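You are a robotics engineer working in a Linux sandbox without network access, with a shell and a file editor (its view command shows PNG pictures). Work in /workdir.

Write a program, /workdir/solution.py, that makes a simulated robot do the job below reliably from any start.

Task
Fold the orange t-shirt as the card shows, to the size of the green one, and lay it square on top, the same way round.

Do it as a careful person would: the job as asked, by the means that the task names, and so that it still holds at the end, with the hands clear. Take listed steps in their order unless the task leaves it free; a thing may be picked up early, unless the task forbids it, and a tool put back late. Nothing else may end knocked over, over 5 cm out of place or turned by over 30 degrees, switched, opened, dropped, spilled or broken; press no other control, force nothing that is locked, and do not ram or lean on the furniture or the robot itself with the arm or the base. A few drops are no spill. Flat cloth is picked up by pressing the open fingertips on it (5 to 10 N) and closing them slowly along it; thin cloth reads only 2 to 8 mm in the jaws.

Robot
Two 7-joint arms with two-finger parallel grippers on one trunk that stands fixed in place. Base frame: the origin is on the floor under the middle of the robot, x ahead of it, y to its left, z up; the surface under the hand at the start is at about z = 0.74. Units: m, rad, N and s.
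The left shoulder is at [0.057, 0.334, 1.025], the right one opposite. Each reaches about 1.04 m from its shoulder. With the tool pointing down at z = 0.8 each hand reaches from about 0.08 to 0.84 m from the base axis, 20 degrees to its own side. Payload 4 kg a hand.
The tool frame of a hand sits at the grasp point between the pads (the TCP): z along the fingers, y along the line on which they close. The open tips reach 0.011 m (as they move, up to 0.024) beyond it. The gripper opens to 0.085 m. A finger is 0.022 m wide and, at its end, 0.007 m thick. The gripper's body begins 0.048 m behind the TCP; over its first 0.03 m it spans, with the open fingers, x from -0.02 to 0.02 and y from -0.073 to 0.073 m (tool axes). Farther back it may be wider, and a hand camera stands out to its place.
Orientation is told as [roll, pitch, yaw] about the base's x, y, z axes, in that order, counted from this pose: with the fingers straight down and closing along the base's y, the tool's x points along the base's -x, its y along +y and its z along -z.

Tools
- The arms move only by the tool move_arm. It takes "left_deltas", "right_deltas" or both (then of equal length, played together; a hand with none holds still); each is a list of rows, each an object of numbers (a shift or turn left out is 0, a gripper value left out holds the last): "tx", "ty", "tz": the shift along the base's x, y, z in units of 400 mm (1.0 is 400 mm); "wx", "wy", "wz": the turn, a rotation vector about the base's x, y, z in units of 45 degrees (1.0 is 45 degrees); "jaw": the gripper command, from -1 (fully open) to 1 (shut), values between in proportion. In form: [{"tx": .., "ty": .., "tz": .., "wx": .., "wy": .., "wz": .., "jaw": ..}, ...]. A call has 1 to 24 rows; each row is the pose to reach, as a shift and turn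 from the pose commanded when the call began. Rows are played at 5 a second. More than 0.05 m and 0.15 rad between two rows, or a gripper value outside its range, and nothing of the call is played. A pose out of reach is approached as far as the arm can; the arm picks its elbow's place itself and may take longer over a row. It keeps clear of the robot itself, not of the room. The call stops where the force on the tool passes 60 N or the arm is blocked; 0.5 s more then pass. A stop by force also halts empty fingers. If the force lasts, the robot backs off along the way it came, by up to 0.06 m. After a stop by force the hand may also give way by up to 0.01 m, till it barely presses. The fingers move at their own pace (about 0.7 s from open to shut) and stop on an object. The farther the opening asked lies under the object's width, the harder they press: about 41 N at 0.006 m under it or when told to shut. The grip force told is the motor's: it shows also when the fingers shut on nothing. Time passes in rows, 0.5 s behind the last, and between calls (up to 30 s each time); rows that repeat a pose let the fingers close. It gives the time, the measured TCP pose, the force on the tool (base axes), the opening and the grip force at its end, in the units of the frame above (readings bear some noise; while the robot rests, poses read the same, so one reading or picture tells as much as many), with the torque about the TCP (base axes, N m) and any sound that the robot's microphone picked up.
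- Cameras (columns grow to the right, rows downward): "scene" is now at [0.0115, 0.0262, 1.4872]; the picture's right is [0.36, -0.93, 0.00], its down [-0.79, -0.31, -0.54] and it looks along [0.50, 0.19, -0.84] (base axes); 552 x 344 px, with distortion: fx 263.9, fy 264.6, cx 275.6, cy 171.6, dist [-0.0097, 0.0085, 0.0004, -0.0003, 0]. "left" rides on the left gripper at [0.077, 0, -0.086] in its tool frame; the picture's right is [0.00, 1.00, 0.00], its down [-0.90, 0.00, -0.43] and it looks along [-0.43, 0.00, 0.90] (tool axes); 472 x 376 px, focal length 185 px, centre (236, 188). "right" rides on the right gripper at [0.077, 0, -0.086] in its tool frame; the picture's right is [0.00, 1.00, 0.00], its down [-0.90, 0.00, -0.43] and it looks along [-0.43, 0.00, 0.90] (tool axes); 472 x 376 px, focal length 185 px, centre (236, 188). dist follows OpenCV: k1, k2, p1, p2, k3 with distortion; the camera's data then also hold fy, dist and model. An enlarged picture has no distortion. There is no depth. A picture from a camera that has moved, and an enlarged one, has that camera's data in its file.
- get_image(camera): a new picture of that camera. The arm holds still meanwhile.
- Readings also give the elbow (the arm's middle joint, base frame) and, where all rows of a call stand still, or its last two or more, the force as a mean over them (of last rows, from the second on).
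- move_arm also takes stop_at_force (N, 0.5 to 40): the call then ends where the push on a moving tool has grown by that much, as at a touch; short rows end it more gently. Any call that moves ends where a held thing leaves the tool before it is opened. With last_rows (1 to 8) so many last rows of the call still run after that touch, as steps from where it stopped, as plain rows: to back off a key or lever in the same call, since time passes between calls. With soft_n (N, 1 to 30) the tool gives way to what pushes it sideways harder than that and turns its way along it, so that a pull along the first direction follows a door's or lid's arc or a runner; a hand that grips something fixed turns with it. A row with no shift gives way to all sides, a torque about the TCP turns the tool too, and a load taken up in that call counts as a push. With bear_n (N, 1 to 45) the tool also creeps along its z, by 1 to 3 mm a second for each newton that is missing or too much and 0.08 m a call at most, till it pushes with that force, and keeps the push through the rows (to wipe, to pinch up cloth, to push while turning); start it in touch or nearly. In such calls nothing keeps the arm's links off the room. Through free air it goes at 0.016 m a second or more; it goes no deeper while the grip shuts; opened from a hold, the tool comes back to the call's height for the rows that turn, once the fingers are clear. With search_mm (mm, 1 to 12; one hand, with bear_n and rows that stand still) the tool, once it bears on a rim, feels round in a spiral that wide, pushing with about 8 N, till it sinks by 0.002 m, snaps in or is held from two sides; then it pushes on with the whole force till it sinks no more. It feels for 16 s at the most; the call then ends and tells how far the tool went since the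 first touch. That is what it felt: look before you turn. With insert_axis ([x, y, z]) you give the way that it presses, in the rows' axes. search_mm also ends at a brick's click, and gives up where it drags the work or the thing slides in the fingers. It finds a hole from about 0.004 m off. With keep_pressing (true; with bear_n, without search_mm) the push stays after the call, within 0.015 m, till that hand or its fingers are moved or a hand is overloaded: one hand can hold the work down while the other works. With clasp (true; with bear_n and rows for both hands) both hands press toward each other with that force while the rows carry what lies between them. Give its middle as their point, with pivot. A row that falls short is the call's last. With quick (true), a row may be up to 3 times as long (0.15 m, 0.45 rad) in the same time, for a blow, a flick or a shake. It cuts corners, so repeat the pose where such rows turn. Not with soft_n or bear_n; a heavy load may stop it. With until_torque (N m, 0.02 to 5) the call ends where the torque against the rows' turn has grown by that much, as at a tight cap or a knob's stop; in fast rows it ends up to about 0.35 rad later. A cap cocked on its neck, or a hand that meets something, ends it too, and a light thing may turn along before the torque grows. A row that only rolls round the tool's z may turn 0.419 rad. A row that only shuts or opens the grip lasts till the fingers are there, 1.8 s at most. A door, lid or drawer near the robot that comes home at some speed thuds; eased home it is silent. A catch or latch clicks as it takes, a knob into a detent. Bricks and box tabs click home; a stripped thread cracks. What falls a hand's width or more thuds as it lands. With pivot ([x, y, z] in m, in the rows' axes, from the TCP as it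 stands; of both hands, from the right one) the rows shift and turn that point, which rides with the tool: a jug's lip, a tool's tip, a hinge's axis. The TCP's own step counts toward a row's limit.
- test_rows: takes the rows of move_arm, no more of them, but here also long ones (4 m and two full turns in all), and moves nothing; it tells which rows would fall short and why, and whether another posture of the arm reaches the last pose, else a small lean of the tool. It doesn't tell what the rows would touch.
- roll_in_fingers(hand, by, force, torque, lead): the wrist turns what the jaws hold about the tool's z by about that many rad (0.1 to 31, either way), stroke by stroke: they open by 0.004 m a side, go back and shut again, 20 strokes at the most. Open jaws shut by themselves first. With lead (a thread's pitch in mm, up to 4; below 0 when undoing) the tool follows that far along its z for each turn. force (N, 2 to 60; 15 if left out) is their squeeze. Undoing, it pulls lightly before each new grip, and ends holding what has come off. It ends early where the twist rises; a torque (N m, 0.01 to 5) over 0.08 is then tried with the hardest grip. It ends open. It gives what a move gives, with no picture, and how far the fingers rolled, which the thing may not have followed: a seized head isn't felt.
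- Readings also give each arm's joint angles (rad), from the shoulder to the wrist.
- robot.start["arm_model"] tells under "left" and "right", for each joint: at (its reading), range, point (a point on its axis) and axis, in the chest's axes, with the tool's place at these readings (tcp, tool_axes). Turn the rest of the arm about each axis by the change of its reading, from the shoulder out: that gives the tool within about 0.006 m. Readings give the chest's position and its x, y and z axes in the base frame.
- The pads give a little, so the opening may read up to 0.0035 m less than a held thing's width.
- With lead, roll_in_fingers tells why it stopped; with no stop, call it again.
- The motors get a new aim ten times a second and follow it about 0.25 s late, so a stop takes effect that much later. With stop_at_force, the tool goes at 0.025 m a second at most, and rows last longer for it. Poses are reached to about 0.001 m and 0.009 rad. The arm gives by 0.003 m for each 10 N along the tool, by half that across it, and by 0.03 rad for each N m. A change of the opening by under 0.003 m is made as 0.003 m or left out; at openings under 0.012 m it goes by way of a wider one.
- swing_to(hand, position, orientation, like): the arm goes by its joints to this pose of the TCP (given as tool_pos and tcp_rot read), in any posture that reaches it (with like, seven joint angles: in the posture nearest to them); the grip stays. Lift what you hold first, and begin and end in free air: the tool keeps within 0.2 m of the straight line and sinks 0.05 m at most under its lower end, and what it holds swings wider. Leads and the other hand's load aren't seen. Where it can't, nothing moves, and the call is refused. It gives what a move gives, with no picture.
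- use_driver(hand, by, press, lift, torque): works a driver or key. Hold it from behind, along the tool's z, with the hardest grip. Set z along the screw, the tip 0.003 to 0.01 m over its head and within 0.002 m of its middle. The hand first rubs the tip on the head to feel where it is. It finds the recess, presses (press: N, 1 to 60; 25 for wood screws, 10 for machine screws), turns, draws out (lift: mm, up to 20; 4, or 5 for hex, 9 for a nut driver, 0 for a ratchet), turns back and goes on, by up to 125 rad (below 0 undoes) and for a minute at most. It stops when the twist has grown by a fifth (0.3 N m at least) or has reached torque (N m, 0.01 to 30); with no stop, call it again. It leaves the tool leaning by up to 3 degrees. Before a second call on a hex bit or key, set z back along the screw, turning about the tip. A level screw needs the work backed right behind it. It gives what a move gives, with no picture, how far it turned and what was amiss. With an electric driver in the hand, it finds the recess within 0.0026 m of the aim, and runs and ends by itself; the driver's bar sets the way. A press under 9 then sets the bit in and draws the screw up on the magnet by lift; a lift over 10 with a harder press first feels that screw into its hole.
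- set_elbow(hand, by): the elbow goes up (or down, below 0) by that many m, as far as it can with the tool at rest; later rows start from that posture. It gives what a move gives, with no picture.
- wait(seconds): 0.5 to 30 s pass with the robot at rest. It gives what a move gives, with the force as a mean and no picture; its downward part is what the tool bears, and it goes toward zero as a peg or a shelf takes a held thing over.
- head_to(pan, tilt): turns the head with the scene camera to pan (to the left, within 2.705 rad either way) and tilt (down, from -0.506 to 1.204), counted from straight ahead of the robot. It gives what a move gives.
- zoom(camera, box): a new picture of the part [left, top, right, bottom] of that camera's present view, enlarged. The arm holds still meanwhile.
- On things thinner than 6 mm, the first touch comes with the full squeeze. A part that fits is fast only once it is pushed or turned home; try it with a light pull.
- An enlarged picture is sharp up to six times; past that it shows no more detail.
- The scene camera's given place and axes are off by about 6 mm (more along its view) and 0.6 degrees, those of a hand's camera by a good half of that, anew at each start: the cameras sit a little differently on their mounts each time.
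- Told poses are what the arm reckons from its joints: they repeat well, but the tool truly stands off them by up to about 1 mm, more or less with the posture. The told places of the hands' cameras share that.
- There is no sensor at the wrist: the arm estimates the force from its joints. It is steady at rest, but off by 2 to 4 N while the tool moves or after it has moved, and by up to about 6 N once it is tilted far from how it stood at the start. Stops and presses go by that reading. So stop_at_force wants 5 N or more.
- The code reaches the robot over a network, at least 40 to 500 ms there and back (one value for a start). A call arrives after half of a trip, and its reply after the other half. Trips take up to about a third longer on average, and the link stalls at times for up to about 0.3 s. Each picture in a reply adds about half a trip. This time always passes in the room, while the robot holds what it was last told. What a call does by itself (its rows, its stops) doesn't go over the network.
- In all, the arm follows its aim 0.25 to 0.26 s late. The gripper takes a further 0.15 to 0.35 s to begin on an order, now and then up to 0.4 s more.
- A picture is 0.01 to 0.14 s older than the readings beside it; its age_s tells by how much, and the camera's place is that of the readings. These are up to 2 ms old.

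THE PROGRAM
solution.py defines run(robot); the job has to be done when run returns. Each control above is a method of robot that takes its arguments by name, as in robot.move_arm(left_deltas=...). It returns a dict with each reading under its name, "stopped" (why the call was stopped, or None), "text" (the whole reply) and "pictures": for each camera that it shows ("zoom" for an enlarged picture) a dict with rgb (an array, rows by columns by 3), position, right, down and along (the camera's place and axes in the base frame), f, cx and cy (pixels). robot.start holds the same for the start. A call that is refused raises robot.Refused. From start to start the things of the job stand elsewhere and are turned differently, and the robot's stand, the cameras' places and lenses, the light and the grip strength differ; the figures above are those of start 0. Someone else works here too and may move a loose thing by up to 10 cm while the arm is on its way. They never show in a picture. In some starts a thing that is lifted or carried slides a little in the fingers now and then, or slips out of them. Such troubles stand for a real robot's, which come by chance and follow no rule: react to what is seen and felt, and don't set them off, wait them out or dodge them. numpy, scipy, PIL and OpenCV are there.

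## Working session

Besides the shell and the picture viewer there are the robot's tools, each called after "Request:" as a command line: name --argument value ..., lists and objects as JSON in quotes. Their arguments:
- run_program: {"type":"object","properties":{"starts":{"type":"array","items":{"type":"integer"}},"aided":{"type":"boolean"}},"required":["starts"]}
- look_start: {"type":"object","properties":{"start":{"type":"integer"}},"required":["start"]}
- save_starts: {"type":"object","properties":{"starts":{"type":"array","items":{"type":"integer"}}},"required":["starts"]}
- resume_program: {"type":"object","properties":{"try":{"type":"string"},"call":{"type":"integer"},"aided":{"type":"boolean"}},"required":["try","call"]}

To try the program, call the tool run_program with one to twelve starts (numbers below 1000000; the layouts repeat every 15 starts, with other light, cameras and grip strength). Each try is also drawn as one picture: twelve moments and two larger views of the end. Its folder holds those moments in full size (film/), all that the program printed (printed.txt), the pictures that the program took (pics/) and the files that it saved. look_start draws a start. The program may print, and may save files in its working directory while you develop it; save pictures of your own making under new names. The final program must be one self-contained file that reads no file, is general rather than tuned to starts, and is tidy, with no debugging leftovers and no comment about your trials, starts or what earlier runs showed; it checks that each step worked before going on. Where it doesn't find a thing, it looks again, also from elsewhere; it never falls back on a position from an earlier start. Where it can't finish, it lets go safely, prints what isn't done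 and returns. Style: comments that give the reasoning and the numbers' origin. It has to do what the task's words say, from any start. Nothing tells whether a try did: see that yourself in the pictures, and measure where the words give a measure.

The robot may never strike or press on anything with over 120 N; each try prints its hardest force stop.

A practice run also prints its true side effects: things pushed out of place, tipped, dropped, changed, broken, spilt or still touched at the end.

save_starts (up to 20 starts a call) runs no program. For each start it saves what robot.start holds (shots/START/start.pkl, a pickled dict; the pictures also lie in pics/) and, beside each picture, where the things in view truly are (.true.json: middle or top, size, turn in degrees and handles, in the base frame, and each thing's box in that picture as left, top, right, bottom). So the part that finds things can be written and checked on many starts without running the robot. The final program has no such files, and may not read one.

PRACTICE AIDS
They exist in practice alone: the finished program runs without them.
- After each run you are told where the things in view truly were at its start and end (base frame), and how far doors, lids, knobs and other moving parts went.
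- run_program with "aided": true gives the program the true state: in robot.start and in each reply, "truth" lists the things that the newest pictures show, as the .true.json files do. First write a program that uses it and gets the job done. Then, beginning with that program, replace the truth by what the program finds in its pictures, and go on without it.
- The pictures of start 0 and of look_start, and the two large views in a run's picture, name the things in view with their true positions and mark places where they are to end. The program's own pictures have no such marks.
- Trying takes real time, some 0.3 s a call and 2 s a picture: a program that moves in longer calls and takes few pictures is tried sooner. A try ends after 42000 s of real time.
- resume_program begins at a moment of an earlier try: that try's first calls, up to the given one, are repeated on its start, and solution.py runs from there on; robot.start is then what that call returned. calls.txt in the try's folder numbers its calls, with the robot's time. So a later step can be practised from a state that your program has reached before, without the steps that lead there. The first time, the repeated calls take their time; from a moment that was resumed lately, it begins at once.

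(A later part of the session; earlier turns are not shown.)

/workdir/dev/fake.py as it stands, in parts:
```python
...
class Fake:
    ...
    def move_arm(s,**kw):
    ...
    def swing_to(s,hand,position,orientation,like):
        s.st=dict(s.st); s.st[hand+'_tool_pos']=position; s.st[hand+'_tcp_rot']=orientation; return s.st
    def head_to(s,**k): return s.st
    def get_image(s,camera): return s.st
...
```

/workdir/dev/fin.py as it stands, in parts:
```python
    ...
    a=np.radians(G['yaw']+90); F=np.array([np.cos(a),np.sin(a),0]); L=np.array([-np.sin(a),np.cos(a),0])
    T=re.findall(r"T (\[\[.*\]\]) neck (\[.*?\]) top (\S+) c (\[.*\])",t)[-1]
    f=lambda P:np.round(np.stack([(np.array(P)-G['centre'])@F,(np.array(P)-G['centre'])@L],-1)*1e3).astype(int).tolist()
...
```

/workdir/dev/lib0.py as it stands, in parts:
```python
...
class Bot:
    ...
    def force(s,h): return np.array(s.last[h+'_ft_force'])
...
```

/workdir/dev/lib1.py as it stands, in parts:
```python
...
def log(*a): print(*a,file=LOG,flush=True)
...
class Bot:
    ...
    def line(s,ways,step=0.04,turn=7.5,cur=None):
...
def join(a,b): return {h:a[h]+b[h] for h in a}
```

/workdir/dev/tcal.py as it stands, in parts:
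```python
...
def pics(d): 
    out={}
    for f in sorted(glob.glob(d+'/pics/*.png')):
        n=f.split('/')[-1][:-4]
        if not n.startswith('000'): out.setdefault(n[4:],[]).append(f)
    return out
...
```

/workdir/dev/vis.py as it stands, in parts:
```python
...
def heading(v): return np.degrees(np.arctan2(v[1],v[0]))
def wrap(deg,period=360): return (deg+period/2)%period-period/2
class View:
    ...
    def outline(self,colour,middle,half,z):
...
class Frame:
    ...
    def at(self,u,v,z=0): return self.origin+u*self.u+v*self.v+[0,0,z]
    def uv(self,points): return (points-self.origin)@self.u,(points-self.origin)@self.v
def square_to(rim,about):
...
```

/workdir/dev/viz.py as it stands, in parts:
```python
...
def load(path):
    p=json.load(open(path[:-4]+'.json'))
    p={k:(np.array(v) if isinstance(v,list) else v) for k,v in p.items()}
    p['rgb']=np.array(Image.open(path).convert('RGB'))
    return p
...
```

```bash
cd /workdir/dev; cat >> vis.py <<'E'
def edge(values,where,sign):
    c=sign*values[where]
    return sign*np.median(c[c>c.max()-0.012]) if len(c) else np.nan
def shirt_frame(rim,about):
    F=Frame(rim.middle,square_to(rim,about)); u,v=F.uv(rim.points)
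    hem=edge(u,np.abs(v)<0.07,-1)
    first=np.argmax(u); apart=np.abs(v-v[first])>0.07
    # the other neck point: the highest place that is a peak of its own
    near=[i for i in np.flatnonzero(apart&(u>u[first]-0.02))]
    second=max(near,key=lambda i:u[i]) if near else first
    vs=[np.mean(v[(u>u[i]-0.003)&(np.abs(v-v[i])<0.015)]) for i in (first,second)]
    return Frame(F.at(hem,np.mean(vs)),F.deg),(u[first]+u[second])/2-hem,abs(vs[0]-vs[1])
E
cat > tst.py <<'E'
from tcal import *
import pickle,re,ast
from viz import sheet
FIX=pickle.load(open('fix.pkl','rb')); np.set_printoptions(suppress=True,linewidth=170)
def truth(s,tag):
    t=open(f'../runs/007_start{s}/log.txt').read(); i=t.find('] '+tag)
    if i<0: return None
    m=re.search(r"T (\[\[.*\]\]) neck (\[.*?\]) top (\S+) c (\[.*\])",t[i:]); c=re.search(r" C (\[\[.*?\]\])",t[i:])
    return [np.array(ast.literal_eval(x)) for x in (*m.groups(),c.group(1))]
ims=[]
for k,(tag,z) in enumerate((('home',0.743),('look1',0.745),('look2',0.747),('look3',0.747),('look4',0.752))):
  print(tag)
  for s,fix in FIX.items():
    if s>8: continue
    P=pics(f'../runs/007_start{s}'); T=truth(s,tag)
    if T is None: continue
    oc,neck,top,c,C=T; view=View(load(P['zoom'][k]),fix['scene']); rim=view.outline('orange',c,0.36,z)
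    if k<4:
        F,L,gap=shirt_frame(rim,heading(neck-oc[:2].mean(0))); u,v=F.uv(rim.points)
        r=[wrap(F.deg-heading(neck-oc[:2].mean(0))),L*1e3,gap*1e3,*np.array(F.uv(neck))*1e3,F.uv(oc[:2].mean(0))[0]*1e3]
        prof=[[edge(v,np.abs(u-a)<0.015,sg)*1e3 for a in (0.03,0.12,0.22,0.3,0.35,0.4)] for sg in (1,-1)]
        tips=[(np.mean(u[sg*v>np.max(sg*v)-0.003])*1e3,np.max(sg*v)*1e3) for sg in (1,-1)]
        print(' ',s,np.round(r,1).tolist(),np.round(prof).astype(int).tolist(),np.round(tips).astype(int).tolist() if k<2 else '','area %.4f clear %.2f'%(rim.area,rim.clear.mean()))
    else:
        F=Frame(rim.middle,square_to(rim,180)); u,v=F.uv(rim.points); a=edge(u,np.abs(v)<0.07,-1); cu=np.sort(F.uv(C)[0])[:2]
        prof=[[edge(v,np.abs(u-a-x)<0.015,sg)*1e3 for x in (0.03,0.1,0.17)] for sg in (1,-1)]
        print(' ',s,round(F.deg,1),'truth corners - apex',np.round((cu-a)*1e3),'neck',np.round((F.uv(neck)[0]-a)*1e3),'len',round((u.max()-a)*1e3),np.round(prof).astype(int).tolist(),'apex prof',[round((edge(u,np.abs(v-x)<0.01,-1)-a)*1e3) for x in (-0.07,0,0.07)],'area %.4f'%rim.area)
E
python3 tst.py
```

```text
home
  0 [0.3, 446.9, 105.3, 433.7, -0.9, -0.9] [[166, 166, 166, 239, 254, 180], [-165, -165, -165, -243, -253, -177]] [[337, 258], [333, 259]] area 0.1581 clear 1.00
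  1 [-0.1, 446.8, 105.1, 433.0, 1.0, -0.7] [[166, 166, 165, 243, 254, 178], [-164, -164, -164, -238, -253, -180]] [[333, 259], [336, 256]] area 0.1578 clear 1.00
  2 [-0.3, 449.3, 105.5, 434.9, 2.1, 0.2] [[166, 166, 166, 244, 256, 183], [-166, -166, -166, -239, -255, -183]] [[334, 260], [338, 258]] area 0.1594 clear 1.00
  3 [-0.1, 447.3, 105.4, 434.9, 2.8, 0.6] [[165, 164, 164, 242, 252, 176], [-165, -165, -165, -238, -253, -180]] [[332, 258], [336, 255]] area 0.1572 clear 0.98
  4 [0.2, 450.0, 105.7, 435.9, 0.2, 1.4] [[167, 167, 167, 240, 257, 186], [-165, -165, -165, -243, -256, -183]] [[339, 260], [335, 260]] area 0.1602 clear 1.00
  5 [0.2, 447.5, 105.5, 435.0, -0.7, 0.5] [[166, 166, 166, 239, 254, 180], [-164, -164, -164, -242, -253, -176]] [[335, 258], [333, 258]] area 0.1580 clear 1.00
  6 [0.0, 449.5, 104.8, 435.3, -0.0, 0.8] [[166, 167, 167, 240, 257, 184], [-165, -165, -165, -242, -255, -182]] [[338, 260], [335, 259]] area 0.1594 clear 0.99
  7 [0.5, 449.5, 105.5, 434.4, -2.1, -0.6] [[167, 167, 166, 239, 256, 184], [-165, -165, -165, -243, -255, -181]] [[337, 259], [335, 259]] area 0.1593 clear 1.00
  8 [0.3, 448.5, 105.6, 434.3, -0.6, 0.3] [[167, 167, 167, 240, 255, 184], [-165, -165, -165, -242, -255, -180]] [[337, 259], [335, 259]] area 0.1591 clear 1.00
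look1
  0 [-8.3, 445.3, 105.4, 431.9, -2.3, -0.1] [[90, 91, 91, 90, 91, 89], [-164, -164, -165, -243, -252, -174]] [[202, 92], [331, 258]] area 0.1178 clear 0.93
  1 [9.0, 444.7, 105.3, 431.4, 2.0, -0.6] [[169, 168, 167, 243, 254, 179], [-88, -88, -88, -85, -88, -88]] [[333, 259], [195, 90]] area 0.1179 clear 0.99
  2 [8.8, 446.5, 106.0, 432.6, 3.4, 0.5] [[170, 169, 168, 244, 257, 182], [-88, -89, -89, -87, -88, -88]] [[334, 261], [184, 91]] area 0.1193 clear 0.88
  3 [9.2, 444.0, 104.8, 432.4, 3.4, 0.3] [[171, 169, 167, 242, 254, 179], [-86, -86, -86, -83, -85, -86]] [[334, 259], [194, 87]] area 0.1168 clear 0.95
  4 [-9.0, 447.5, 105.8, 433.9, -0.9, 2.7] [[86, 88, 89, 86, 86, 86], [-170, -170, -169, -244, -258, -183]] [[170, 90], [336, 262]] area 0.1189 clear 0.92
  5 [-9.1, 444.6, 105.0, 433.1, -3.0, 1.4] [[85, 87, 88, 86, 85, 85], [-169, -168, -168, -243, -255, -179]] [[174, 88], [336, 260]] area 0.1172 clear 0.97
  6 [-8.7, 446.6, 106.1, 432.7, -2.1, 2.9] [[85, 87, 88, 85, 84, 84], [-171, -170, -169, -242, -257, -183]] [[172, 89], [336, 261]] area 0.1181 clear 0.93
  7 [-8.4, 447.3, 105.0, 432.3, -3.4, 0.7] [[88, 89, 89, 88, 89, 88], [-168, -168, -167, -242, -256, -181]] [[199, 90], [336, 261]] area 0.1187 clear 0.93
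  8 [-8.2, 446.5, 105.6, 433.4, -2.7, 2.2] [[89, 90, 91, 89, 89, 87], [-168, -168, -167, -242, -256, -181]] [[183, 91], [336, 261]] area 0.1187 clear 1.00
look2
  0 [-0.3, 441.0, 104.5, 430.0, -2.8, 2.0] [[93, 94, 94, 93, 94, 92], [-105, -101, -95, -95, -97, -96]]  area 0.0824 clear 0.97
  1 [0.7, 441.5, 104.5, 428.0, 1.9, 0.6] [[101, 103, 102, 103, 103, 101], [-89, -90, -90, -88, -91, -90]]  area 0.0828 clear 0.98
  2 [-0.1, 447.5, 105.5, 433.0, 3.7, 3.5] [[99, 99, 99, 98, 97, 95], [-91, -91, -91, -88, -90, -89]]  area 0.0821 clear 0.98
  3 [0.2, 441.8, 104.5, 430.4, 3.9, 0.8] [[100, 99, 96, 98, 98, 96], [-91, -91, -91, -88, -90, -88]]  area 0.0810 clear 0.91
  4 [0.9, 445.5, 105.3, 432.5, -1.5, 2.4] [[99, 98, 98, 91, 91, 88], [-94, -93, -93, -94, -93, -92]]  area 0.0818 clear 0.93
  5 [0.2, 443.2, 105.0, 431.7, -2.9, 1.6] [[95, 94, 94, 90, 89, 86], [-97, -96, -96, -96, -96, -96]]  area 0.0812 clear 1.00
  6 [0.8, 444.6, 105.0, 432.1, -2.6, 3.6] [[95, 95, 94, 90, 88, 85], [-99, -97, -96, -97, -99, -98]]  area 0.0821 clear 0.96
  7 [0.4, 445.4, 105.5, 431.9, -4.2, 1.9] [[93, 92, 92, 91, 91, 89], [-102, -100, -99, -99, -100, -100]]  area 0.0830 clear 0.96
  8 [0.6, 443.6, 105.0, 432.0, -3.4, 2.6] [[92, 93, 94, 92, 91, 89], [-101, -99, -97, -98, -99, -98]]  area 0.0825 clear 1.00
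look3
  0 [-0.5, 444.8, 104.0, 429.3, -0.3, 3.3] [[93, 94, 94, 93, 92, 92], [-99, -97, -93, -92, -93, -93]]  area 0.0818 clear 1.00
  1 [0.8, 443.2, 105.0, 429.2, -1.8, 1.7] [[95, 96, 95, 95, 96, 95], [-93, -93, -92, -92, -93, -93]]  area 0.0816 clear 0.99
  2 [-0.0, 450.3, 105.0, 433.2, -0.4, 4.2] [[93, 93, 93, 90, 90, 88], [-96, -95, -93, -93, -94, -94]]  area 0.0813 clear 0.99
  3 [0.5, 443.4, 106.0, 428.4, 0.3, -1.1] [[97, 96, 95, 93, 93, 91], [-92, -92, -91, -90, -91, -90]]  area 0.0806 clear 0.99
  4 [-1.2, 451.0, 105.5, 435.0, -1.7, 4.6] [[87, 87, 88, 86, 88, 87], [-105, -103, -99, -95, -92, -90]]  area 0.0817 clear 1.00
  5 [0.3, 448.5, 105.0, 433.5, -1.5, 3.0] [[96, 95, 94, 90, 90, 87], [-93, -93, -92, -91, -92, -92]]  area 0.0808 clear 1.00
  6 [0.9, 447.1, 106.5, 430.1, -0.3, 2.1] [[99, 97, 94, 90, 90, 87], [-93, -94, -93, -93, -93, -93]]  area 0.0819 clear 0.99
  7 [0.4, 447.8, 106.0, 432.8, -1.6, 2.8] [[95, 95, 94, 93, 92, 91], [-98, -96, -95, -94, -95, -95]]  area 0.0828 clear 0.99
  8 [0.7, 447.1, 106.5, 431.1, -1.3, 2.6] [[97, 96, 95, 93, 92, 91], [-94, -94, -93, -92, -94, -93]]  area 0.0822 clear 1.00
look4
  0 179.9 truth corners - apex [10. 14.] neck 203.0 len 230 [[96, 96, 95], [-93, -95, -97]] apex prof [2, 0, -1] area 0.0416
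  4 180.7 truth corners - apex [15. 16.] neck 203.0 len 231 [[95, 95, 95], [-95, -96, -96]] apex prof [4, 0, -1] area 0.0420
  5 180.3 truth corners - apex [ 8. 13.] neck 200.0 len 230 [[95, 94, 93], [-95, -93, -93]] apex prof [4, 0, 0] area 0.0407
  6 180.5 truth corners - apex [ 4. 11.] neck 203.0 len 226 [[95, 95, 94], [-95, -95, -96]] apex prof [0, 0, 0] area 0.0411
  7 180.4 truth corners - apex [ 7. 13.] neck 207.0 len 228 [[96, 95, 95], [-96, -97, -96]] apex prof [4, 0, -1] area 0.0420
  8 179.9 truth corners - apex [ 9. 10.] neck 198.0 len 231 [[96, 95, 93], [-94, -93, -94]] apex prof [2, 0, 1] area 0.0401
```

Create /workdir/dev/main.py:
```python
"""Fold the orange t-shirt as the card shows and lay it square on the green one.

The card's steps: 1 face down (as the shirt lies), 2 sides and sleeves in, 3 hem up to the
collar, 4 turn over, on the pile. Every fold is made with both hands, so that its line comes out
straight. Between folds the shirt is slid over the table to where both hands reach the next edge.
Each step starts from a new picture and is checked by the grip and by the next picture.

Lengths are in m and angles in degrees, in the base frame, unless a name says otherwise.
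"""
import re
from dataclasses import dataclass, replace

import cv2
import numpy as np
from scipy.optimize import least_squares
from scipy.spatial import cKDTree
from scipy.spatial.transform import Rotation

# ---- The robot, from its description.
HANDS = {"left": 1, "right": -1}    # each hand's side, as the sign of y
TABLE = 0.74
FULL_OPENING = 0.085
TIP = 0.024                         # closed fingertips beyond the TCP
WRIST = 0.3335                      # wrist centre behind the fingertips (arm model)
SHOULDER = np.array([0.06, 0.333, 1.025])
NEAREST, FARTHEST = 0.262, 0.705    # shoulder to wrist, 1.5 cm inside what the elbow allows
FINGERS_DOWN = Rotation.from_matrix(np.diag([-1.0, 1.0, -1.0]))
ELBOW_UP = [-0.2, 0.6, -0.7, 1.6, 0.4, 1.2]     # joints 1 to 6, all far from their ends
HEAD_TILT = 1.05                    # rad; puts the middle of the table mid-picture

# ---- The card's limits.
EDGE_LIMIT = 0.017
STICK_OUT_LIMIT = 0.010

# ---- Pinching. The jaws close across an edge, the outer finger just off it.
PINCH_FORCE = 7                     # the middle of the 5 to 10 N that flat cloth wants
PINCH_OPENING = 0.03
OFF_EDGE = 0.004
IN_SLEEVE = 0.008
DRAG_FORCE = 5
HELD = 0.001                        # cloth reads 2 mm or more in the jaws, nothing reads 0
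APART = 20                          # lean that keeps the two hand cameras off each other
TRIES = 4

# ---- Folding.
SIDE_BEND = 0.013
TAPER = 0.022
SIDE_LEAN = 30
HEM_GRIP = 0.72                     # share of the half width
HEM_BEND = 0.036
HEM_ARC = 0.15
HEM_DROP = 0.02
HEM_LEAN = 15
FOLD_OPENING = 0.04
FOLD_INSIDE = 0.005
FOLD_LEAN = 10
FOLD_GRIP = 0.755
LAY_BEYOND = 0.04
LAY_INSIDE = 0.034
LAY_HEIGHT = 0.027
LAY_LEAN = 0
LAY_BOW = 0.3
LAY_WIPE = 0.02
LAY_RISE = 0.012


class Trouble(Exception):
    """A step went wrong; it may be tried again."""


# ------------------------------------------------------------------ geometry

def up(z):
    return np.array([0.0, 0.0, z])


def unit(deg):
    return np.array([np.cos(np.radians(deg)), np.sin(np.radians(deg)), 0.0])


def heading(vector):
    return np.degrees(np.arctan2(vector[1], vector[0]))


def wrap(deg, period=360):
    return (deg + period / 2) % period - period / 2


def eased(rows):
    """Progress from 0 (left out) to 1 that starts and ends at half pace, so cloth doesn't swing."""
    t = np.arange(1, rows + 1) / rows
    return (t + t * t * (3 - 2 * t)) / 2


class Frame:
    """Level axes on a garment: u runs toward the collar, v to the left of that."""

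    def __init__(self, origin, deg):
        self.origin = np.array([origin[0], origin[1], 0.0])
        self.deg = deg
        self.u, self.v = unit(deg), unit(deg + 90)

    def at(self, u, v, z=0.0):
        return self.origin + u * self.u + v * self.v + up(z)

    def uv(self, points):
        return (points - self.origin) @ self.u, (points - self.origin) @ self.v


# -------------------------------------------------------------------- seeing

# Weights on R, G, B and the least score, as a share of R + G + B. Orange cloth scores about 0.29
# and the wooden board 0.15; green cloth scores 0.10, and grey, blue, wood and orange 0 or less.
COLOURS = {"orange": (np.array([1.0, 0.0, -1.0]), 0.2), "green": (np.array([-0.5, 1.0, -0.5]), 0.06)}

# How far each camera may sit off its told place, per axis: turn (rad), then shift. These are the
# stated 0.6 degrees and 6 mm for the scene camera and a good half of that for the others.
MOUNT_ERROR = {"scene": [0.006] * 3 + [0.0035, 0.0035, 0.006],
               "left": [0.0035] * 3 + [0.002, 0.002, 0.0035],
               "right": [0.0035] * 3 + [0.002, 0.002, 0.0035]}

# Heights at which outlines are taken: half the thickness of what lies there.
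FLAT, STRIP, PACKET = TABLE + 0.003, TABLE + 0.007, TABLE + 0.012


class Outline:
    """The rim of a patch of cloth, as points about 1 mm apart."""

    def __init__(self, points, clear, whole):
        self.points = points
        self.clear = clear      # points that don't border on a finger or on the picture's edge
        self.whole = whole      # none of it is cut off by the picture's edge
        along = np.roll(points, -6, 0) - np.roll(points, 6, 0)
        self.along = along / (np.linalg.norm(along, axis=1, keepdims=True) + 1e-9)
        moments = cv2.moments(points[:, :2].astype(np.float32))
        self.middle = np.array([moments["m10"], moments["m01"], 0.0]) / moments["m00"] + up(points[0, 2])

    def share_on(self, other, within):
        """The share of this outline's clear points that lie on the other outline."""
        gaps = cKDTree(other.points[:, :2]).query(self.points[self.clear, :2])[0]
        return np.mean(gaps < within) if len(gaps) else 0.0


class View:
    """A picture with its camera's pose, corrected for the way the camera sits on its mount.

    Lens distortion is left out: only the wide scene picture has any (under a pixel or two), and
    measures are taken from enlarged and hand pictures.
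    """

    def __init__(self, picture, mount):
        self.picture = picture
        told = np.array([picture["right"], picture["down"], picture["along"]])
        self.axes = Rotation.from_rotvec(mount[:3]).as_matrix() @ told
        self.place = picture["position"] + mount[3:] @ told

    def rays(self, points):
        return (points - self.place) @ self.axes.T

    def hit(self, rays, z):
        ways = rays @ self.axes
        return self.place + ways * (z - self.place[2]) / ways[..., 2:]

    def pixels(self, points):
        rays = self.rays(points)
        scale = self.picture["f"] / np.maximum(rays[..., 2:], 1e-3)
        return rays[..., :2] * scale + [self.picture["cx"], self.picture["cy"]]

    def from_above(self, middle, half, z, step=0.001):
        """The picture redrawn on a square of the level z (0 outside it), and each pixel's place."""
        offsets = np.arange(-half, half, step)
        x, y = np.meshgrid(middle[0] + offsets, middle[1] + offsets)
        grid = np.stack([x, y, np.full_like(x, z)], -1)
        where = (self.pixels(grid) - 0.5).astype(np.float32)
        return cv2.remap(self.picture["rgb"].astype(np.float32) + 1, where, None, cv2.INTER_LINEAR), grid

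    def outline(self, colour, middle, half, z):
        """The largest patch of that colour round the middle, or None."""
        rgb, grid = self.from_above(middle, half, z)
        outside = cv2.erode(rgb[..., 0], np.ones((9, 9)), borderValue=0) == 0
        rgb = cv2.GaussianBlur(rgb, (0, 0), 1) + 1
        light = rgb.mean(-1)
        grey = (np.ptp(rgb, axis=-1) < 0.3 * light) & (light > 45)
        if grey.any():      # the table is grey, so its colour is the camera's cast
            rgb /= np.median(rgb[grey] / light[grey, None], axis=0)
        weights, least = COLOURS[colour]
        score = rgb @ weights / (rgb.sum(-1) + 60)      # the 60 quiets the grain of dark pixels
        if np.sum(score > least) < 3000:
            return None
        # Three quarters of the cloth's own score shuts out the board at any exposure. The true
        # edge is where blur has halved the score, so the patch then grows out to that.
        full = np.median(score[score > least])
        core = cv2.morphologyEx((score > 0.75 * full).astype(np.uint8), cv2.MORPH_OPEN, np.ones((5, 5)))
        mask = cv2.dilate(core, np.ones((7, 7))) & (score > 0.45 * full)
        rims = cv2.findContours(mask, cv2.RETR_EXTERNAL, cv2.CHAIN_APPROX_NONE)[0]
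        rim = max(rims, key=cv2.contourArea, default=None)
        if rim is None or cv2.contourArea(rim) < 3000:      # 30 cm2, more than a drawing on the card
            return None
        col, row = rim[:, 0].T
        dark = cv2.erode(light, np.ones((11, 11))) < 0.3 * np.median(light[mask > 0])
        return Outline(grid[row, col], ~(dark | outside)[row, col], not outside[row, col].any())


def calibrate(shots, middle):
    """Find how the cameras sit on their mounts, from their pictures of the flat shirt.

    shots holds (camera, picture), the scene camera's first. Each hand camera comes twice, turned
    half round in between: its error then shows with both signs, which makes the fit absolute.
    Gives the corrections and the least share of any one outline that they bring into line.
    """
    cameras = list(MOUNT_ERROR)
    spread = np.array(list(MOUNT_ERROR.values()))
    seen, normals = [], []
    for camera, picture in shots:
        view = View(picture, np.zeros(6))
        rim = view.outline("orange", middle, 0.36, FLAT)
        if rim is None or rim.clear.sum() < 300:
            return None, 0.0
        every = 1 if camera == "scene" else 8
        seen.append((cameras.index(camera), picture, view.rays(rim.points[rim.clear][::every])))
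        normals.append(np.cross(rim.along[rim.clear][::every], up(1)))
    owner = np.concatenate([np.full(len(n), i) for i, n in enumerate(normals[1:])])
    scene_normals, hand_normals = normals[0], np.concatenate(normals[1:])

    def placed(errors):
        mounts = errors.reshape(3, 6) * spread
        points = [View(picture, mounts[i]).hit(rays, FLAT) for i, picture, rays in seen]
        return points[0], np.concatenate(points[1:])

    def misfit(errors, nearest, used):
        scene, hands = placed(errors)
        across = np.sum((hands - scene[nearest]) * hand_normals, axis=1)
        return np.r_[across[used] / 0.003, errors]      # 0.003: about the blur of an edge

    errors = np.zeros(18)
    for gate in (0.04, 0.03, 0.015, 0.008, 0.005, 0.004):   # from the worst error down to the blur
        scene, hands = placed(errors)
        # With the normals in the search, a point is matched to an edge that faces its way.
        nearest = cKDTree(np.c_[scene, 0.02 * scene_normals]).query(np.c_[hands, 0.02 * hand_normals])[1]
        used = np.linalg.norm(scene[nearest] - hands, axis=1) < gate
        errors = least_squares(misfit, errors, args=(nearest, used)).x
    agreement = min(used[owner == i].mean() for i in np.unique(owner))
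    return dict(zip(cameras, errors.reshape(3, 6) * spread)), agreement


def top_height(first, second, middle):
    """The level at which two views of a pile's top, with its print, fall together."""
    def likeness(z):
        tops = [view.from_above(middle, 0.07, z, 0.002)[0][..., 2] for view in (first, second)]
        return np.corrcoef([cv2.GaussianBlur(top, (0, 0), 1.5).ravel() for top in tops])[0, 1]

    return max(np.arange(TABLE, TABLE + 0.12, 0.001), key=likeness)


def table_edge(view, y):
    """The x of the table's near edge: the biggest step from the dark floor up to its top."""
    rgb, grid = view.from_above([0.27, y], 0.15, TABLE)
    light = np.median(np.log(rgb[100:200].mean(-1) + 10), axis=0)
    return grid[0, 5 + np.argmax(light[10:] - light[:-10]), 0]


def edge(values, where, sign):
    """Where the outermost edge of those outline points lies, on the side of sign."""
    if not where.any():
        raise Trouble("the cloth hasn't the shape of a shirt")
    outward = sign * values[where]
    return sign * np.median(outward[outward > outward.max() - 0.012])


def square_to(rim, about):
    """The heading, within 45 degrees of about, that most of the outline runs along or across."""
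    angles = np.degrees(np.arctan2(rim.along[:, 1], rim.along[:, 0]))
    rough = max(about + np.arange(-45, 45), key=lambda deg: np.sum(np.abs(wrap(angles - deg, 90)) < 4))

    def sharpness(deg):
        bins = np.arange(-0.4, 0.4, 0.0005)
        counts = np.float32([np.histogram(c, bins)[0] for c in Frame(rim.middle, deg).uv(rim.points)])
        return np.sum(cv2.GaussianBlur(counts, (19, 1), 3) ** 2)

    return max(rough + np.arange(-5, 5, 0.1), key=sharpness)


def collar_heading(rim):
    """Which way an open shirt's collar lies: opposite the one extreme that is a long straight edge."""
    def hem_length(deg):
        u = Frame(rim.middle, deg).uv(rim.points)[0]
        return np.sum(u < u.min() + 0.008)

    return max(square_to(rim, 0) + np.arange(0, 360, 90), key=hem_length)


def shirt_frame(rim, about, half_width=None):
    """The frame of an open or half open shirt, from the middle of its hem, and its length."""
    rough = Frame(rim.middle, square_to(rim, about))
    u, v = rough.uv(rim.points)
    hem = edge(u, np.abs(v) < 0.07, -1)
    # The two points of the collar are the ends of the shirt, some 0.1 m apart; folds leave them be.
    first = np.argmax(u)
    second = np.argmax(np.where(np.abs(v - v[first]) > 0.07, u, -1))
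    neck = np.mean([v[(u > u[i] - 0.003) & (np.abs(v - v[i]) < 0.015)].mean() for i in (first, second)])
    length = (u[first] + u[second]) / 2 - hem
    # At the hem, a side that is still open tells the middle better than the heading does.
    sides = {sign: edge(v, np.abs(u - hem - 0.04) < 0.02, sign) for sign in (1, -1)}
    half_width = half_width or (sides[1] - sides[-1]) / 2
    middles = [side - sign * half_width for sign, side in sides.items()]
    middle = np.mean([m for m in middles if abs(m - neck) < 0.012] or [neck])
    origin = rough.at(hem, middle)
    return Frame(origin, heading(rough.at(hem + length, neck) - origin)), length


@dataclass
class Packet:
    """A folded garment. Its frame starts at the middle of the end opposite the collar."""
    frame: Frame
    length: float
    width: float
    stick_out: float


def measure_packet(rim, about):
    rough = Frame(rim.middle, square_to(rim, about))
    u, v = rough.uv(rim.points)
    start = edge(u, np.abs(v) < 0.06, -1)
    length = u.max() - start
    # Stations keep off the rounded corners and the sloping shoulders.
    stations = start + np.linspace(0.025, length - 0.045, 9)
    left, right = np.array([[edge(v, np.abs(u - at) < 0.01, sign) for at in stations] for sign in (1, -1)])
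    slope, offset = np.polyfit(stations - start, (left + right) / 2, 1)
    frame = Frame(rough.at(start, offset), rough.deg + np.degrees(slope))
    width = np.median(left - right)
    u, v = frame.uv(rim.points)
    return Packet(frame, length, width, max(np.abs(v).max() - width / 2, -u.min()))


def folded_collar_heading(rim):
    """Which way a folded shirt's collar lies: the neck makes that the one side that isn't straight."""
    def unevenness(deg):
        u, v = Frame(rim.middle, deg).uv(rim.points)
        return np.ptp(u[(np.abs(v) < 0.6 * v.max()) & (u > 0)])

    return wrap(max(square_to(rim, 0) + np.arange(0, 360, 90), key=unevenness))


class Eyes:
    def __init__(self, robot):
        self.robot = robot
        self.mounts = {camera: np.zeros(6) for camera in MOUNT_ERROR}
        self.pan = None
        self.wide = None

    def view(self, camera):
        return View(self.robot.get_image(camera=camera)["pictures"][camera], self.mounts[camera])

    def look_round(self, pan):
        if pan != self.pan:
            self.robot.head_to(pan=pan, tilt=HEAD_TILT)
            self.pan = pan
        self.wide = self.view("scene")

    def zoom(self, middle, width):
        """An enlarged scene picture of that width round the middle."""
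        size = np.array(self.wide.picture["rgb"].shape[1::-1])
        share = min(1.0, self.wide.picture["f"] * width / self.wide.rays(middle)[2] / size[0])
        half = size * share / 2
        centre = np.clip(self.wide.pixels(middle), half, size - half)
        box = [int(c) for c in (*(centre - half), *(centre + half))]
        return View(self.robot.zoom(camera="scene", box=box)["pictures"]["zoom"], self.mounts["scene"])

    def search(self, colour, z):
        """Yield rough places of that shirt: seen straight ahead, then with the head turned."""
        for pan in (0.0, 0.5, -0.5):
            self.look_round(pan)
            rim = self.wide.outline(colour, [0.55, 0.0], 0.7, z)
            if rim is not None:
                yield rim.middle

    def find(self, colour, z, width, near=None):
        """The whole outline of that shirt and the view of it; where it isn't near, it is sought."""
        for places in ([] if near is None else [near], self.search(colour, z)):
            for place in places:
                place = np.array([place[0], place[1], z])
                view = self.zoom(place, width)
                rim = view.outline(colour, place, 0.4 * width, z)
                if rim is not None and rim.whole:
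                    return rim, view
        raise Trouble(f"the {colour} shirt isn't to be seen whole")


# -------------------------------------------------------------------- moving

@dataclass
class Pose:
    """A hand, by its closed fingertips, yaw, the way its top leans (degrees) and its opening.

    Yaw isn't wrapped, as it stands for the wrist's turn. At +90 on the left and -90 on the right
    the wrists are mid-range and the jaws close along x. An opening of None keeps the grip.
    """
    tip: np.ndarray
    yaw: float
    lean: np.ndarray
    opening: float = None

    def tilts(self):
        return self.lean @ unit(self.yaw), self.lean @ unit(self.yaw + 90)

    def rotation(self):
        forward, sideways = self.tilts()
        return Rotation.from_euler("ZXY", [self.yaw, -sideways, forward], degrees=True) * FINGERS_DOWN

    def tcp(self):
        return self.tip - self.rotation().apply(up(TIP))

    def moved(self, shift, **changes):
        return replace(self, tip=self.tip + shift, **changes)

    def toward(self, other, t):
        return Pose(self.tip + (other.tip - self.tip) * t, self.yaw + (other.yaw - self.yaw) * t,
                    self.lean + (other.lean - self.lean) * t, other.opening)

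    def raised_by_lean(self, opening=0.0):
        """Lifted by as much as the lean dips a fingertip's corner (22 mm wide, 7 mm thick)."""
        forward, sideways = np.radians(np.abs(self.tilts()))
        dip = 0.011 * np.sin(forward) * np.cos(sideways) + (opening / 2 + 0.007) * np.sin(sideways)
        return self.moved(up(dip))


def facing(hand, tip, deg, lean=0.0, apart=0.0, opening=None):
    """A hand whose jaws close along the heading deg, leaning that way and away from the other hand."""
    side = HANDS[hand]
    return Pose(tip, wrap(deg) + 90 * side, lean * unit(deg) + apart * side * unit(deg + 90), opening)


def stretch(hand, pose):
    wrist = pose.tip - pose.rotation().apply(up(WRIST))
    return np.linalg.norm(wrist - SHOULDER * [1, HANDS[hand], 1])


def in_reach(hand, pose, way=None, nearest=NEAREST, farthest=FARTHEST):
    """The pose with the least added lean along way that brings the wrist within the arm's reach."""
    if way is None:
        way = unit(heading(pose.tip - SHOULDER * [1, HANDS[hand], 1]))
    best, least = pose, np.inf
    for lean in sorted(range(-49, 50), key=abs):
        leaning = replace(pose, lean=pose.lean + lean * way)
        distance = stretch(hand, leaning)
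        miss = max(nearest - distance, distance - farthest, 0)
        if miss == 0:
            return leaning
        if miss < least:
            best, least = leaning, miss
    return best


class Arms:
    def __init__(self, robot):
        self.robot = robot
        self.reading = robot.start
        self.pose = {hand: self.measured(hand, 0.0) for hand in HANDS}
        self.give = dict.fromkeys(HANDS, 0.0)   # how far a pressing hand's aim lies beyond it

    def rotation(self, hand):
        return Rotation.from_euler("xyz", self.reading[f"{hand}_tcp_rot"]) * FINGERS_DOWN

    def measured(self, hand, yaw_near):
        rotation = self.rotation(hand)
        yaw, sideways, forward = (rotation * FINGERS_DOWN.inv()).as_euler("ZXY", degrees=True)
        return Pose(self.reading[f"{hand}_tool_pos"] + rotation.apply(up(TIP)), yaw_near + wrap(yaw - yaw_near),
                    forward * unit(yaw) - sideways * unit(yaw + 90))

    def holds(self, hand):
        return HELD < self.reading[f"{hand}_grip_width"] < 0.02

    def rows(self, hand, poses):
        rotation = self.rotation(hand)
        origin = self.reading[f"{hand}_tool_pos"] + rotation.apply(up(self.give[hand]))
        rows = []
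        for pose in poses:
            shift = (pose.tcp() - origin) / 0.4
            turn = (pose.rotation() * rotation.inv()).as_rotvec(degrees=True) / 45
            row = dict(zip(("tx", "ty", "tz", "wx", "wy", "wz"), map(float, (*shift, *turn))))
            if pose.opening is not None:
                row["jaw"] = float(1 - 2 * pose.opening / FULL_OPENING)
            rows.append(row)
        return rows

    def filled(self, ways, step):
        """The hands' ways, of equally many poses, with rows put in wherever a step is too long."""
        paths = {hand: [] for hand in ways}
        last = self.pose
        for poses in zip(*ways.values()):
            goals = dict(zip(ways, poses))
            count = 1
            for hand, goal in goals.items():
                turn = np.hypot(goal.yaw - last[hand].yaw, np.linalg.norm(goal.lean - last[hand].lean))
                distance = np.linalg.norm(goal.tcp() - last[hand].tcp())
                count = max(count, int(np.ceil(distance / step)), int(np.ceil(turn / 7.5)))
            for hand, goal in goals.items():
                paths[hand] += [last[hand].toward(goal, (i + 1) / count) for i in range(count)]
            last = goals
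        return paths

    def move(self, ways, step=0.045, press=0):
        """Take the hands together through their poses, pressing down with that force.

        0.045 m and 7.5 degrees a row are a tenth under what a row may do.
        """
        paths = self.filled(ways, step)
        shortfalls = 0
        while count := len(next(iter(paths.values()))):
            done = int(np.ceil(count / np.ceil(count / 24)))    # calls of even length, 24 rows at most
            options = {f"{hand}_deltas": self.rows(hand, path[:done]) for hand, path in paths.items()}
            self.reading = self.robot.move_arm(**options, **({"bear_n": press} if press else {}))
            short = re.search(r"out of reach.*?row (\d+)", self.reading["text"])
            stopped = self.reading["stopped"]
            done = min(done, int(short[1])) if short else done
            for hand, path in paths.items():
                goal = path[done - 1]
                self.pose[hand] = self.measured(hand, goal.yaw) if press or short or stopped else goal
                self.give[hand] = 0.0003 * press    # the arm gives by 3 mm for 10 N
            shortfalls += bool(short)
            if stopped or shortfalls > 4:
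                raise Trouble(f"a move ended early: {stopped or 'out of reach'}")
            # A row that falls short ends its call, but the rows after it may well be in reach.
            paths = self.filled({hand: path[done:] for hand, path in paths.items()}, step)

    def swing(self, hand, pose, wrist):
        """Go to the pose by the joints, elbow up and with the last joint near wrist (rad)."""
        angles = (pose.rotation() * FINGERS_DOWN.inv()).as_euler("xyz")
        self.reading = self.robot.swing_to(hand=hand, position=pose.tcp().tolist(),
                                           orientation=angles.tolist(), like=ELBOW_UP + [wrist])
        self.pose[hand] = self.measured(hand, pose.yaw)
        self.give[hand] = 0.0

    def lift(self, by, opening=None):
        self.move({hand: [in_reach(hand, pose.moved(up(by), opening=opening), nearest=0.27, farthest=0.70)]
                   for hand, pose in self.pose.items()})

    def pinch(self, poses, shift):
        """Press the open fingers on the cloth and close them slowly while the hands shift."""
        ways = {}
        for hand, pose in poses.items():
            closing = [pose.moved(shift * t, opening=pose.opening * (1 - t)) for t in np.linspace(0, 1, 7)]
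            ways[hand] = [pose] + closing + [closing[-1]] * 2   # time to bear down, and to shut
        self.move(ways, press=PINCH_FORCE)
        self.check_grip(poses, "the pinch took no cloth")

    def check_grip(self, hands, complaint):
        for hand in hands:
            if not self.holds(hand):
                raise Trouble(f"{complaint} ({hand} hand)")

    def release(self, hands, way, wipe=0.03, rise=0.012):
        """Open, and leave low over the held edge, so that the trailing finger strokes it down."""
        ways = {}
        for hand in hands:
            pose = replace(self.pose[hand], opening=PINCH_OPENING)
            ways[hand] = [pose.moved(up(0.004))] * 3 + [
                in_reach(hand, pose.moved(way * out + up(z))) for out, z in ((wipe, rise), (wipe + 0.005, 0.045))]
        self.move(ways, step=0.015)


# ------------------------------------------------------------------- the job

class Job:
    def __init__(self, robot):
        self.robot = robot
        self.eyes = Eyes(robot)
        self.arms = Arms(robot)
        self.rim = None         # the orange shirt's outline as last seen
        self.collar = None      # and the heading of its collar
        self.length = self.half_width = None    # of the open shirt
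        self.table_edge = None
        self.pile = self.pile_top = None
        self.pile_in_scene = None

    def steps(self):
        return [("measuring the shirts", self.survey),
                ("folding the near side in", lambda: self.fold_side(far=False)),
                ("folding the far side in", lambda: self.fold_side(far=True)),
                ("folding the hem up to the collar", self.fold_hem),
                ("turning the shirt over onto the pile", self.turn_over),
                ("laying it square and neat", self.check_pile)]

    def retry(self, attempt):
        """Repeat attempt until it says that nothing is left to do."""
        trouble = Trouble("it doesn't come right")
        for _ in range(TRIES + 1):
            try:
                if attempt():
                    return
            except Trouble as new:
                trouble = new
                print(f"trying again: {new}")
                self.let_go()
        raise trouble

    def let_go(self):
        self.arms.move({hand: [replace(pose, opening=PINCH_OPENING)] * 2 for hand, pose in self.arms.pose.items()})
        self.arms.lift(0.03)

    def parked(self, hand, y):
        """High up to both sides of y, the hands hide none of the table from the scene camera."""
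        return facing(hand, np.array([0.49, y + 0.26 * HANDS[hand], TABLE + 0.29]), 0, apart=18)

    def park(self, y):
        if min(pose.tip[2] for pose in self.arms.pose.values()) < TABLE + 0.15:
            self.arms.lift(0.06)
        self.arms.move({hand: [in_reach(hand, self.parked(hand, y))] for hand in HANDS})

    def look(self, z, near=None):
        near = self.rim.middle if near is None else near
        self.park(near[1])
        self.rim = self.eyes.find("orange", z, 0.9, near)[0]
        return self.rim

    def come_down(self, poses):
        """Lower the hands to the cloth, after a last look that it hasn't been moved meanwhile."""
        self.arms.move({hand: [in_reach(hand, pose.moved(up(0.07)), nearest=0.25, farthest=0.718)]
                        for hand, pose in poses.items()})
        for hand, pose in poses.items():
            rim = self.eyes.view(hand).outline("orange", pose.tip, 0.15, self.rim.middle[2])
            if rim is None or rim.share_on(self.rim, 0.012) < STILL:
                raise Trouble("the shirt isn't where it was seen")
        self.arms.move({hand: [pose.moved(up(0.02)), pose] for hand, pose in poses.items()})

    # ---- measuring

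    def survey(self):
        def attempt():
            middle = next(self.eyes.search("orange", FLAT), np.array([0.5, 0.1, FLAT]))
            shots = []
            for half_turns, wrist in ((1, -2.0), (0, 1.2)):
                for hand, side in HANDS.items():
                    pose = self.parked(hand, middle[1])
                    self.arms.swing(hand, replace(pose, yaw=pose.yaw + 180 * side * half_turns,
                                                  lean=pose.lean / (1 + half_turns)), wrist)
                shots += [(hand, self.eyes.view(hand).picture) for hand in HANDS]
            rim, view = self.eyes.find("orange", FLAT, 0.9, middle)
            mounts, agreement = calibrate([("scene", view.picture)] + shots, rim.middle)
            if agreement < 0.7:
                raise Trouble("the cameras disagree on where the shirt lies")
            self.eyes.mounts = mounts
            self.eyes.look_round(0.0)
            self.rim = self.eyes.find("orange", FLAT, 0.9, rim.middle)[0]
            frame, self.length = shirt_frame(self.rim, collar_heading(self.rim))
            u, v = frame.uv(self.rim.points)
            self.half_width = np.median(np.abs(v[(u > 0.02) & (u < 0.4 * self.length)]))
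            self.collar = frame.deg
            self.table_edge = table_edge(self.eyes.wide, 0.08)
            self.measure_pile()
            return True

        self.retry(attempt)

    def view_from_above(self, middle):
        """The right hand's view straight down from 0.3 m; its camera looks 25 degrees off the fingers."""
        tip = np.array([middle[0], middle[1] - 0.12, TABLE + 0.24])
        self.arms.move({"right": [in_reach("right", facing("right", tip, 0, apart=25, opening=FULL_OPENING))]})
        return self.eyes.view("right")

    def measure_pile(self):
        rim = self.eyes.find("green", TABLE + 0.04, 0.5)[0]
        above = self.view_from_above(rim.middle)
        rim, scene = self.eyes.find("green", TABLE + 0.04, 0.5, rim.middle)
        self.pile_top = top_height(scene, above, rim.middle)
        # The rounded sides show about 6 mm under the top.
        rims = [view.outline("green", rim.middle, 0.2, self.pile_top - 0.006) for view in (above, scene)]
        if None in rims or rims[0].share_on(rims[1], 0.012) < 0.7:
            raise Trouble("the cameras disagree on where the pile stands")
        self.pile = measure_packet(rims[0], folded_collar_heading(rims[0]))
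        self.pile_in_scene = rims[1]

    def follow_pile(self):
        """Look whether the pile still stands there; if it doesn't, take over its new place."""
        old = self.pile_in_scene
        rim = self.eyes.zoom(old.middle, 0.5).outline("green", old.middle, 0.2, old.middle[2])
        if rim is not None and rim.share_on(old, 0.004) > 0.5:
            return False
        rim = self.eyes.find("green", old.middle[2], 0.5, old.middle)[0]
        before = measure_packet(old, self.pile.frame.deg).frame
        now = measure_packet(rim, folded_collar_heading(rim))
        if abs(now.length - self.pile.length) > 0.02 or abs(now.width - self.pile.width) > 0.02:
            raise Trouble("the pile is partly hidden")
        self.pile.frame = Frame(now.frame.at(*before.uv(self.pile.frame.origin)),
                                wrap(self.pile.frame.deg + now.frame.deg - before.deg))
        self.pile_in_scene = rim
        return True

    # ---- sliding

    def slide(self, frame, goal, spots, yaws):
        """Press a closed hand on each spot (u, v) and draw the shirt from frame to goal."""
        turn = wrap(goal.deg - frame.deg)
        centre = np.mean(list(spots.values()), axis=0)
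        distance = max(np.linalg.norm(frame.at(*spot) - goal.at(*spot)) for spot in spots.values())
        ways = {hand: [] for hand in spots}
        # One call, of 0.02 m a row where that is enough: the press is then never let off.
        for t in (0, 0, 0, *eased(min(21, int(distance / 0.02) + 3))):
            now = Frame(frame.at(*centre) * (1 - t) + goal.at(*centre) * t, frame.deg + turn * t)
            for hand, spot in spots.items():
                tip = now.at(*(spot - centre), TABLE + 0.006)
                ways[hand].append(in_reach(hand, Pose(tip, yaws[hand] + turn * t, np.zeros(3), 0.0)))
        self.come_down({hand: way[0] for hand, way in ways.items()})
        self.arms.move(ways, press=DRAG_FORCE)
        self.collar = goal.deg
        return goal.at(self.length / 2, 0)

    # ---- step 2: sides and sleeves in

    def fold_side(self, far):
        def attempt():
            nonlocal near
            rim = self.look(FLAT, near)
            frame = shirt_frame(rim, self.collar, self.half_width)[0]
            near, self.collar = rim.middle, frame.deg
            away = np.sign(frame.v[0])
            sign = away if far else -away
            hem_hand, sleeve_hand = ("right", "left") if frame.u[1] > 0 else ("left", "right")
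            u, v = frame.uv(rim.points)
            v = sign * v
            upper = u > self.length / 2
            sleeve = v[upper].max()
            spots = {hem_hand: (0.02, edge(v, np.abs(u - 0.025) < 0.015, 1) + OFF_EDGE),
                     sleeve_hand: (u[upper & (v > sleeve - 0.003)].mean() + 0.002, sleeve - IN_SLEEVE)}
            # What reaches less than a pinch's opening past the fold line is folded in already.
            spots = {hand: spot for hand, spot in spots.items() if spot[1] > self.pile.width / 2 + PINCH_OPENING}
            if not spots:
                return True
            goal = self.place_for_side(frame, far, sleeve_hand, sleeve)
            if goal:
                held = -0.07 * away
                near = self.slide(frame, goal, {hem_hand: (0.07, held), sleeve_hand: (self.length - 0.09, held)},
                                  {hand: wrap(frame.deg + 90 * away) + 90 * side for hand, side in HANDS.items()})
            else:
                self.carry_side(frame, sign, spots, hem_hand)
            return False

        near = self.rim.middle
        self.retry(attempt)

    def place_for_side(self, frame, far, sleeve_hand, sleeve):
        """Where the shirt has to be slid before that side can be pinched, or None if it can now."""
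        deg = 90 * np.sign(frame.u[1])
        middle = frame.at(self.length / 2, 0)
        if far:
            # As far out as the sleeve is reached; nearer in, the fold would end too close to the arm.
            sleeve_y = middle[1] + 0.11 * np.sign(deg)
            x = 0.46
            while x > 0.40 and stretch(sleeve_hand, facing(
                    sleeve_hand, np.array([x + sleeve - 0.02, sleeve_y, TABLE]), 0, apart=10)) > 0.70:
                x -= 0.005
            fits = abs(middle[0] - x) < 0.02
        else:
            x = max(0.27, self.table_edge + 0.03) + sleeve
            fits = x - 0.025 < middle[0] < x + 0.08
        if fits and abs(wrap(frame.deg - deg)) < 10:
            return None
        return Frame(np.array([x, middle[1], 0.0]) - unit(deg) * self.length / 2, deg)

    def carry_side(self, frame, sign, spots, hem_hand):
        """Pinch the side at the spots (u, distance from the middle) and swing it over the fold line."""
        inward = -sign * frame.v
        across = heading(frame.v * np.sign(frame.v[0]))
        poses = {}
        for hand, (u, v) in spots.items():
            tip = frame.at(u, sign * (v - PINCH_OPENING / 2), FLAT)
            pose = facing(hand, tip, across, opening=PINCH_OPENING)
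            poses[hand] = in_reach(hand, pose, frame.u, nearest=0.252).raised_by_lean()
        self.come_down(poses)
        # The hands shift as they close, so that the inner finger stands still and makes no wrinkle.
        self.arms.pinch(poses, inward * (PINCH_OPENING / 2 - 0.002))
        hinge = self.pile.width / 2 + SIDE_BEND
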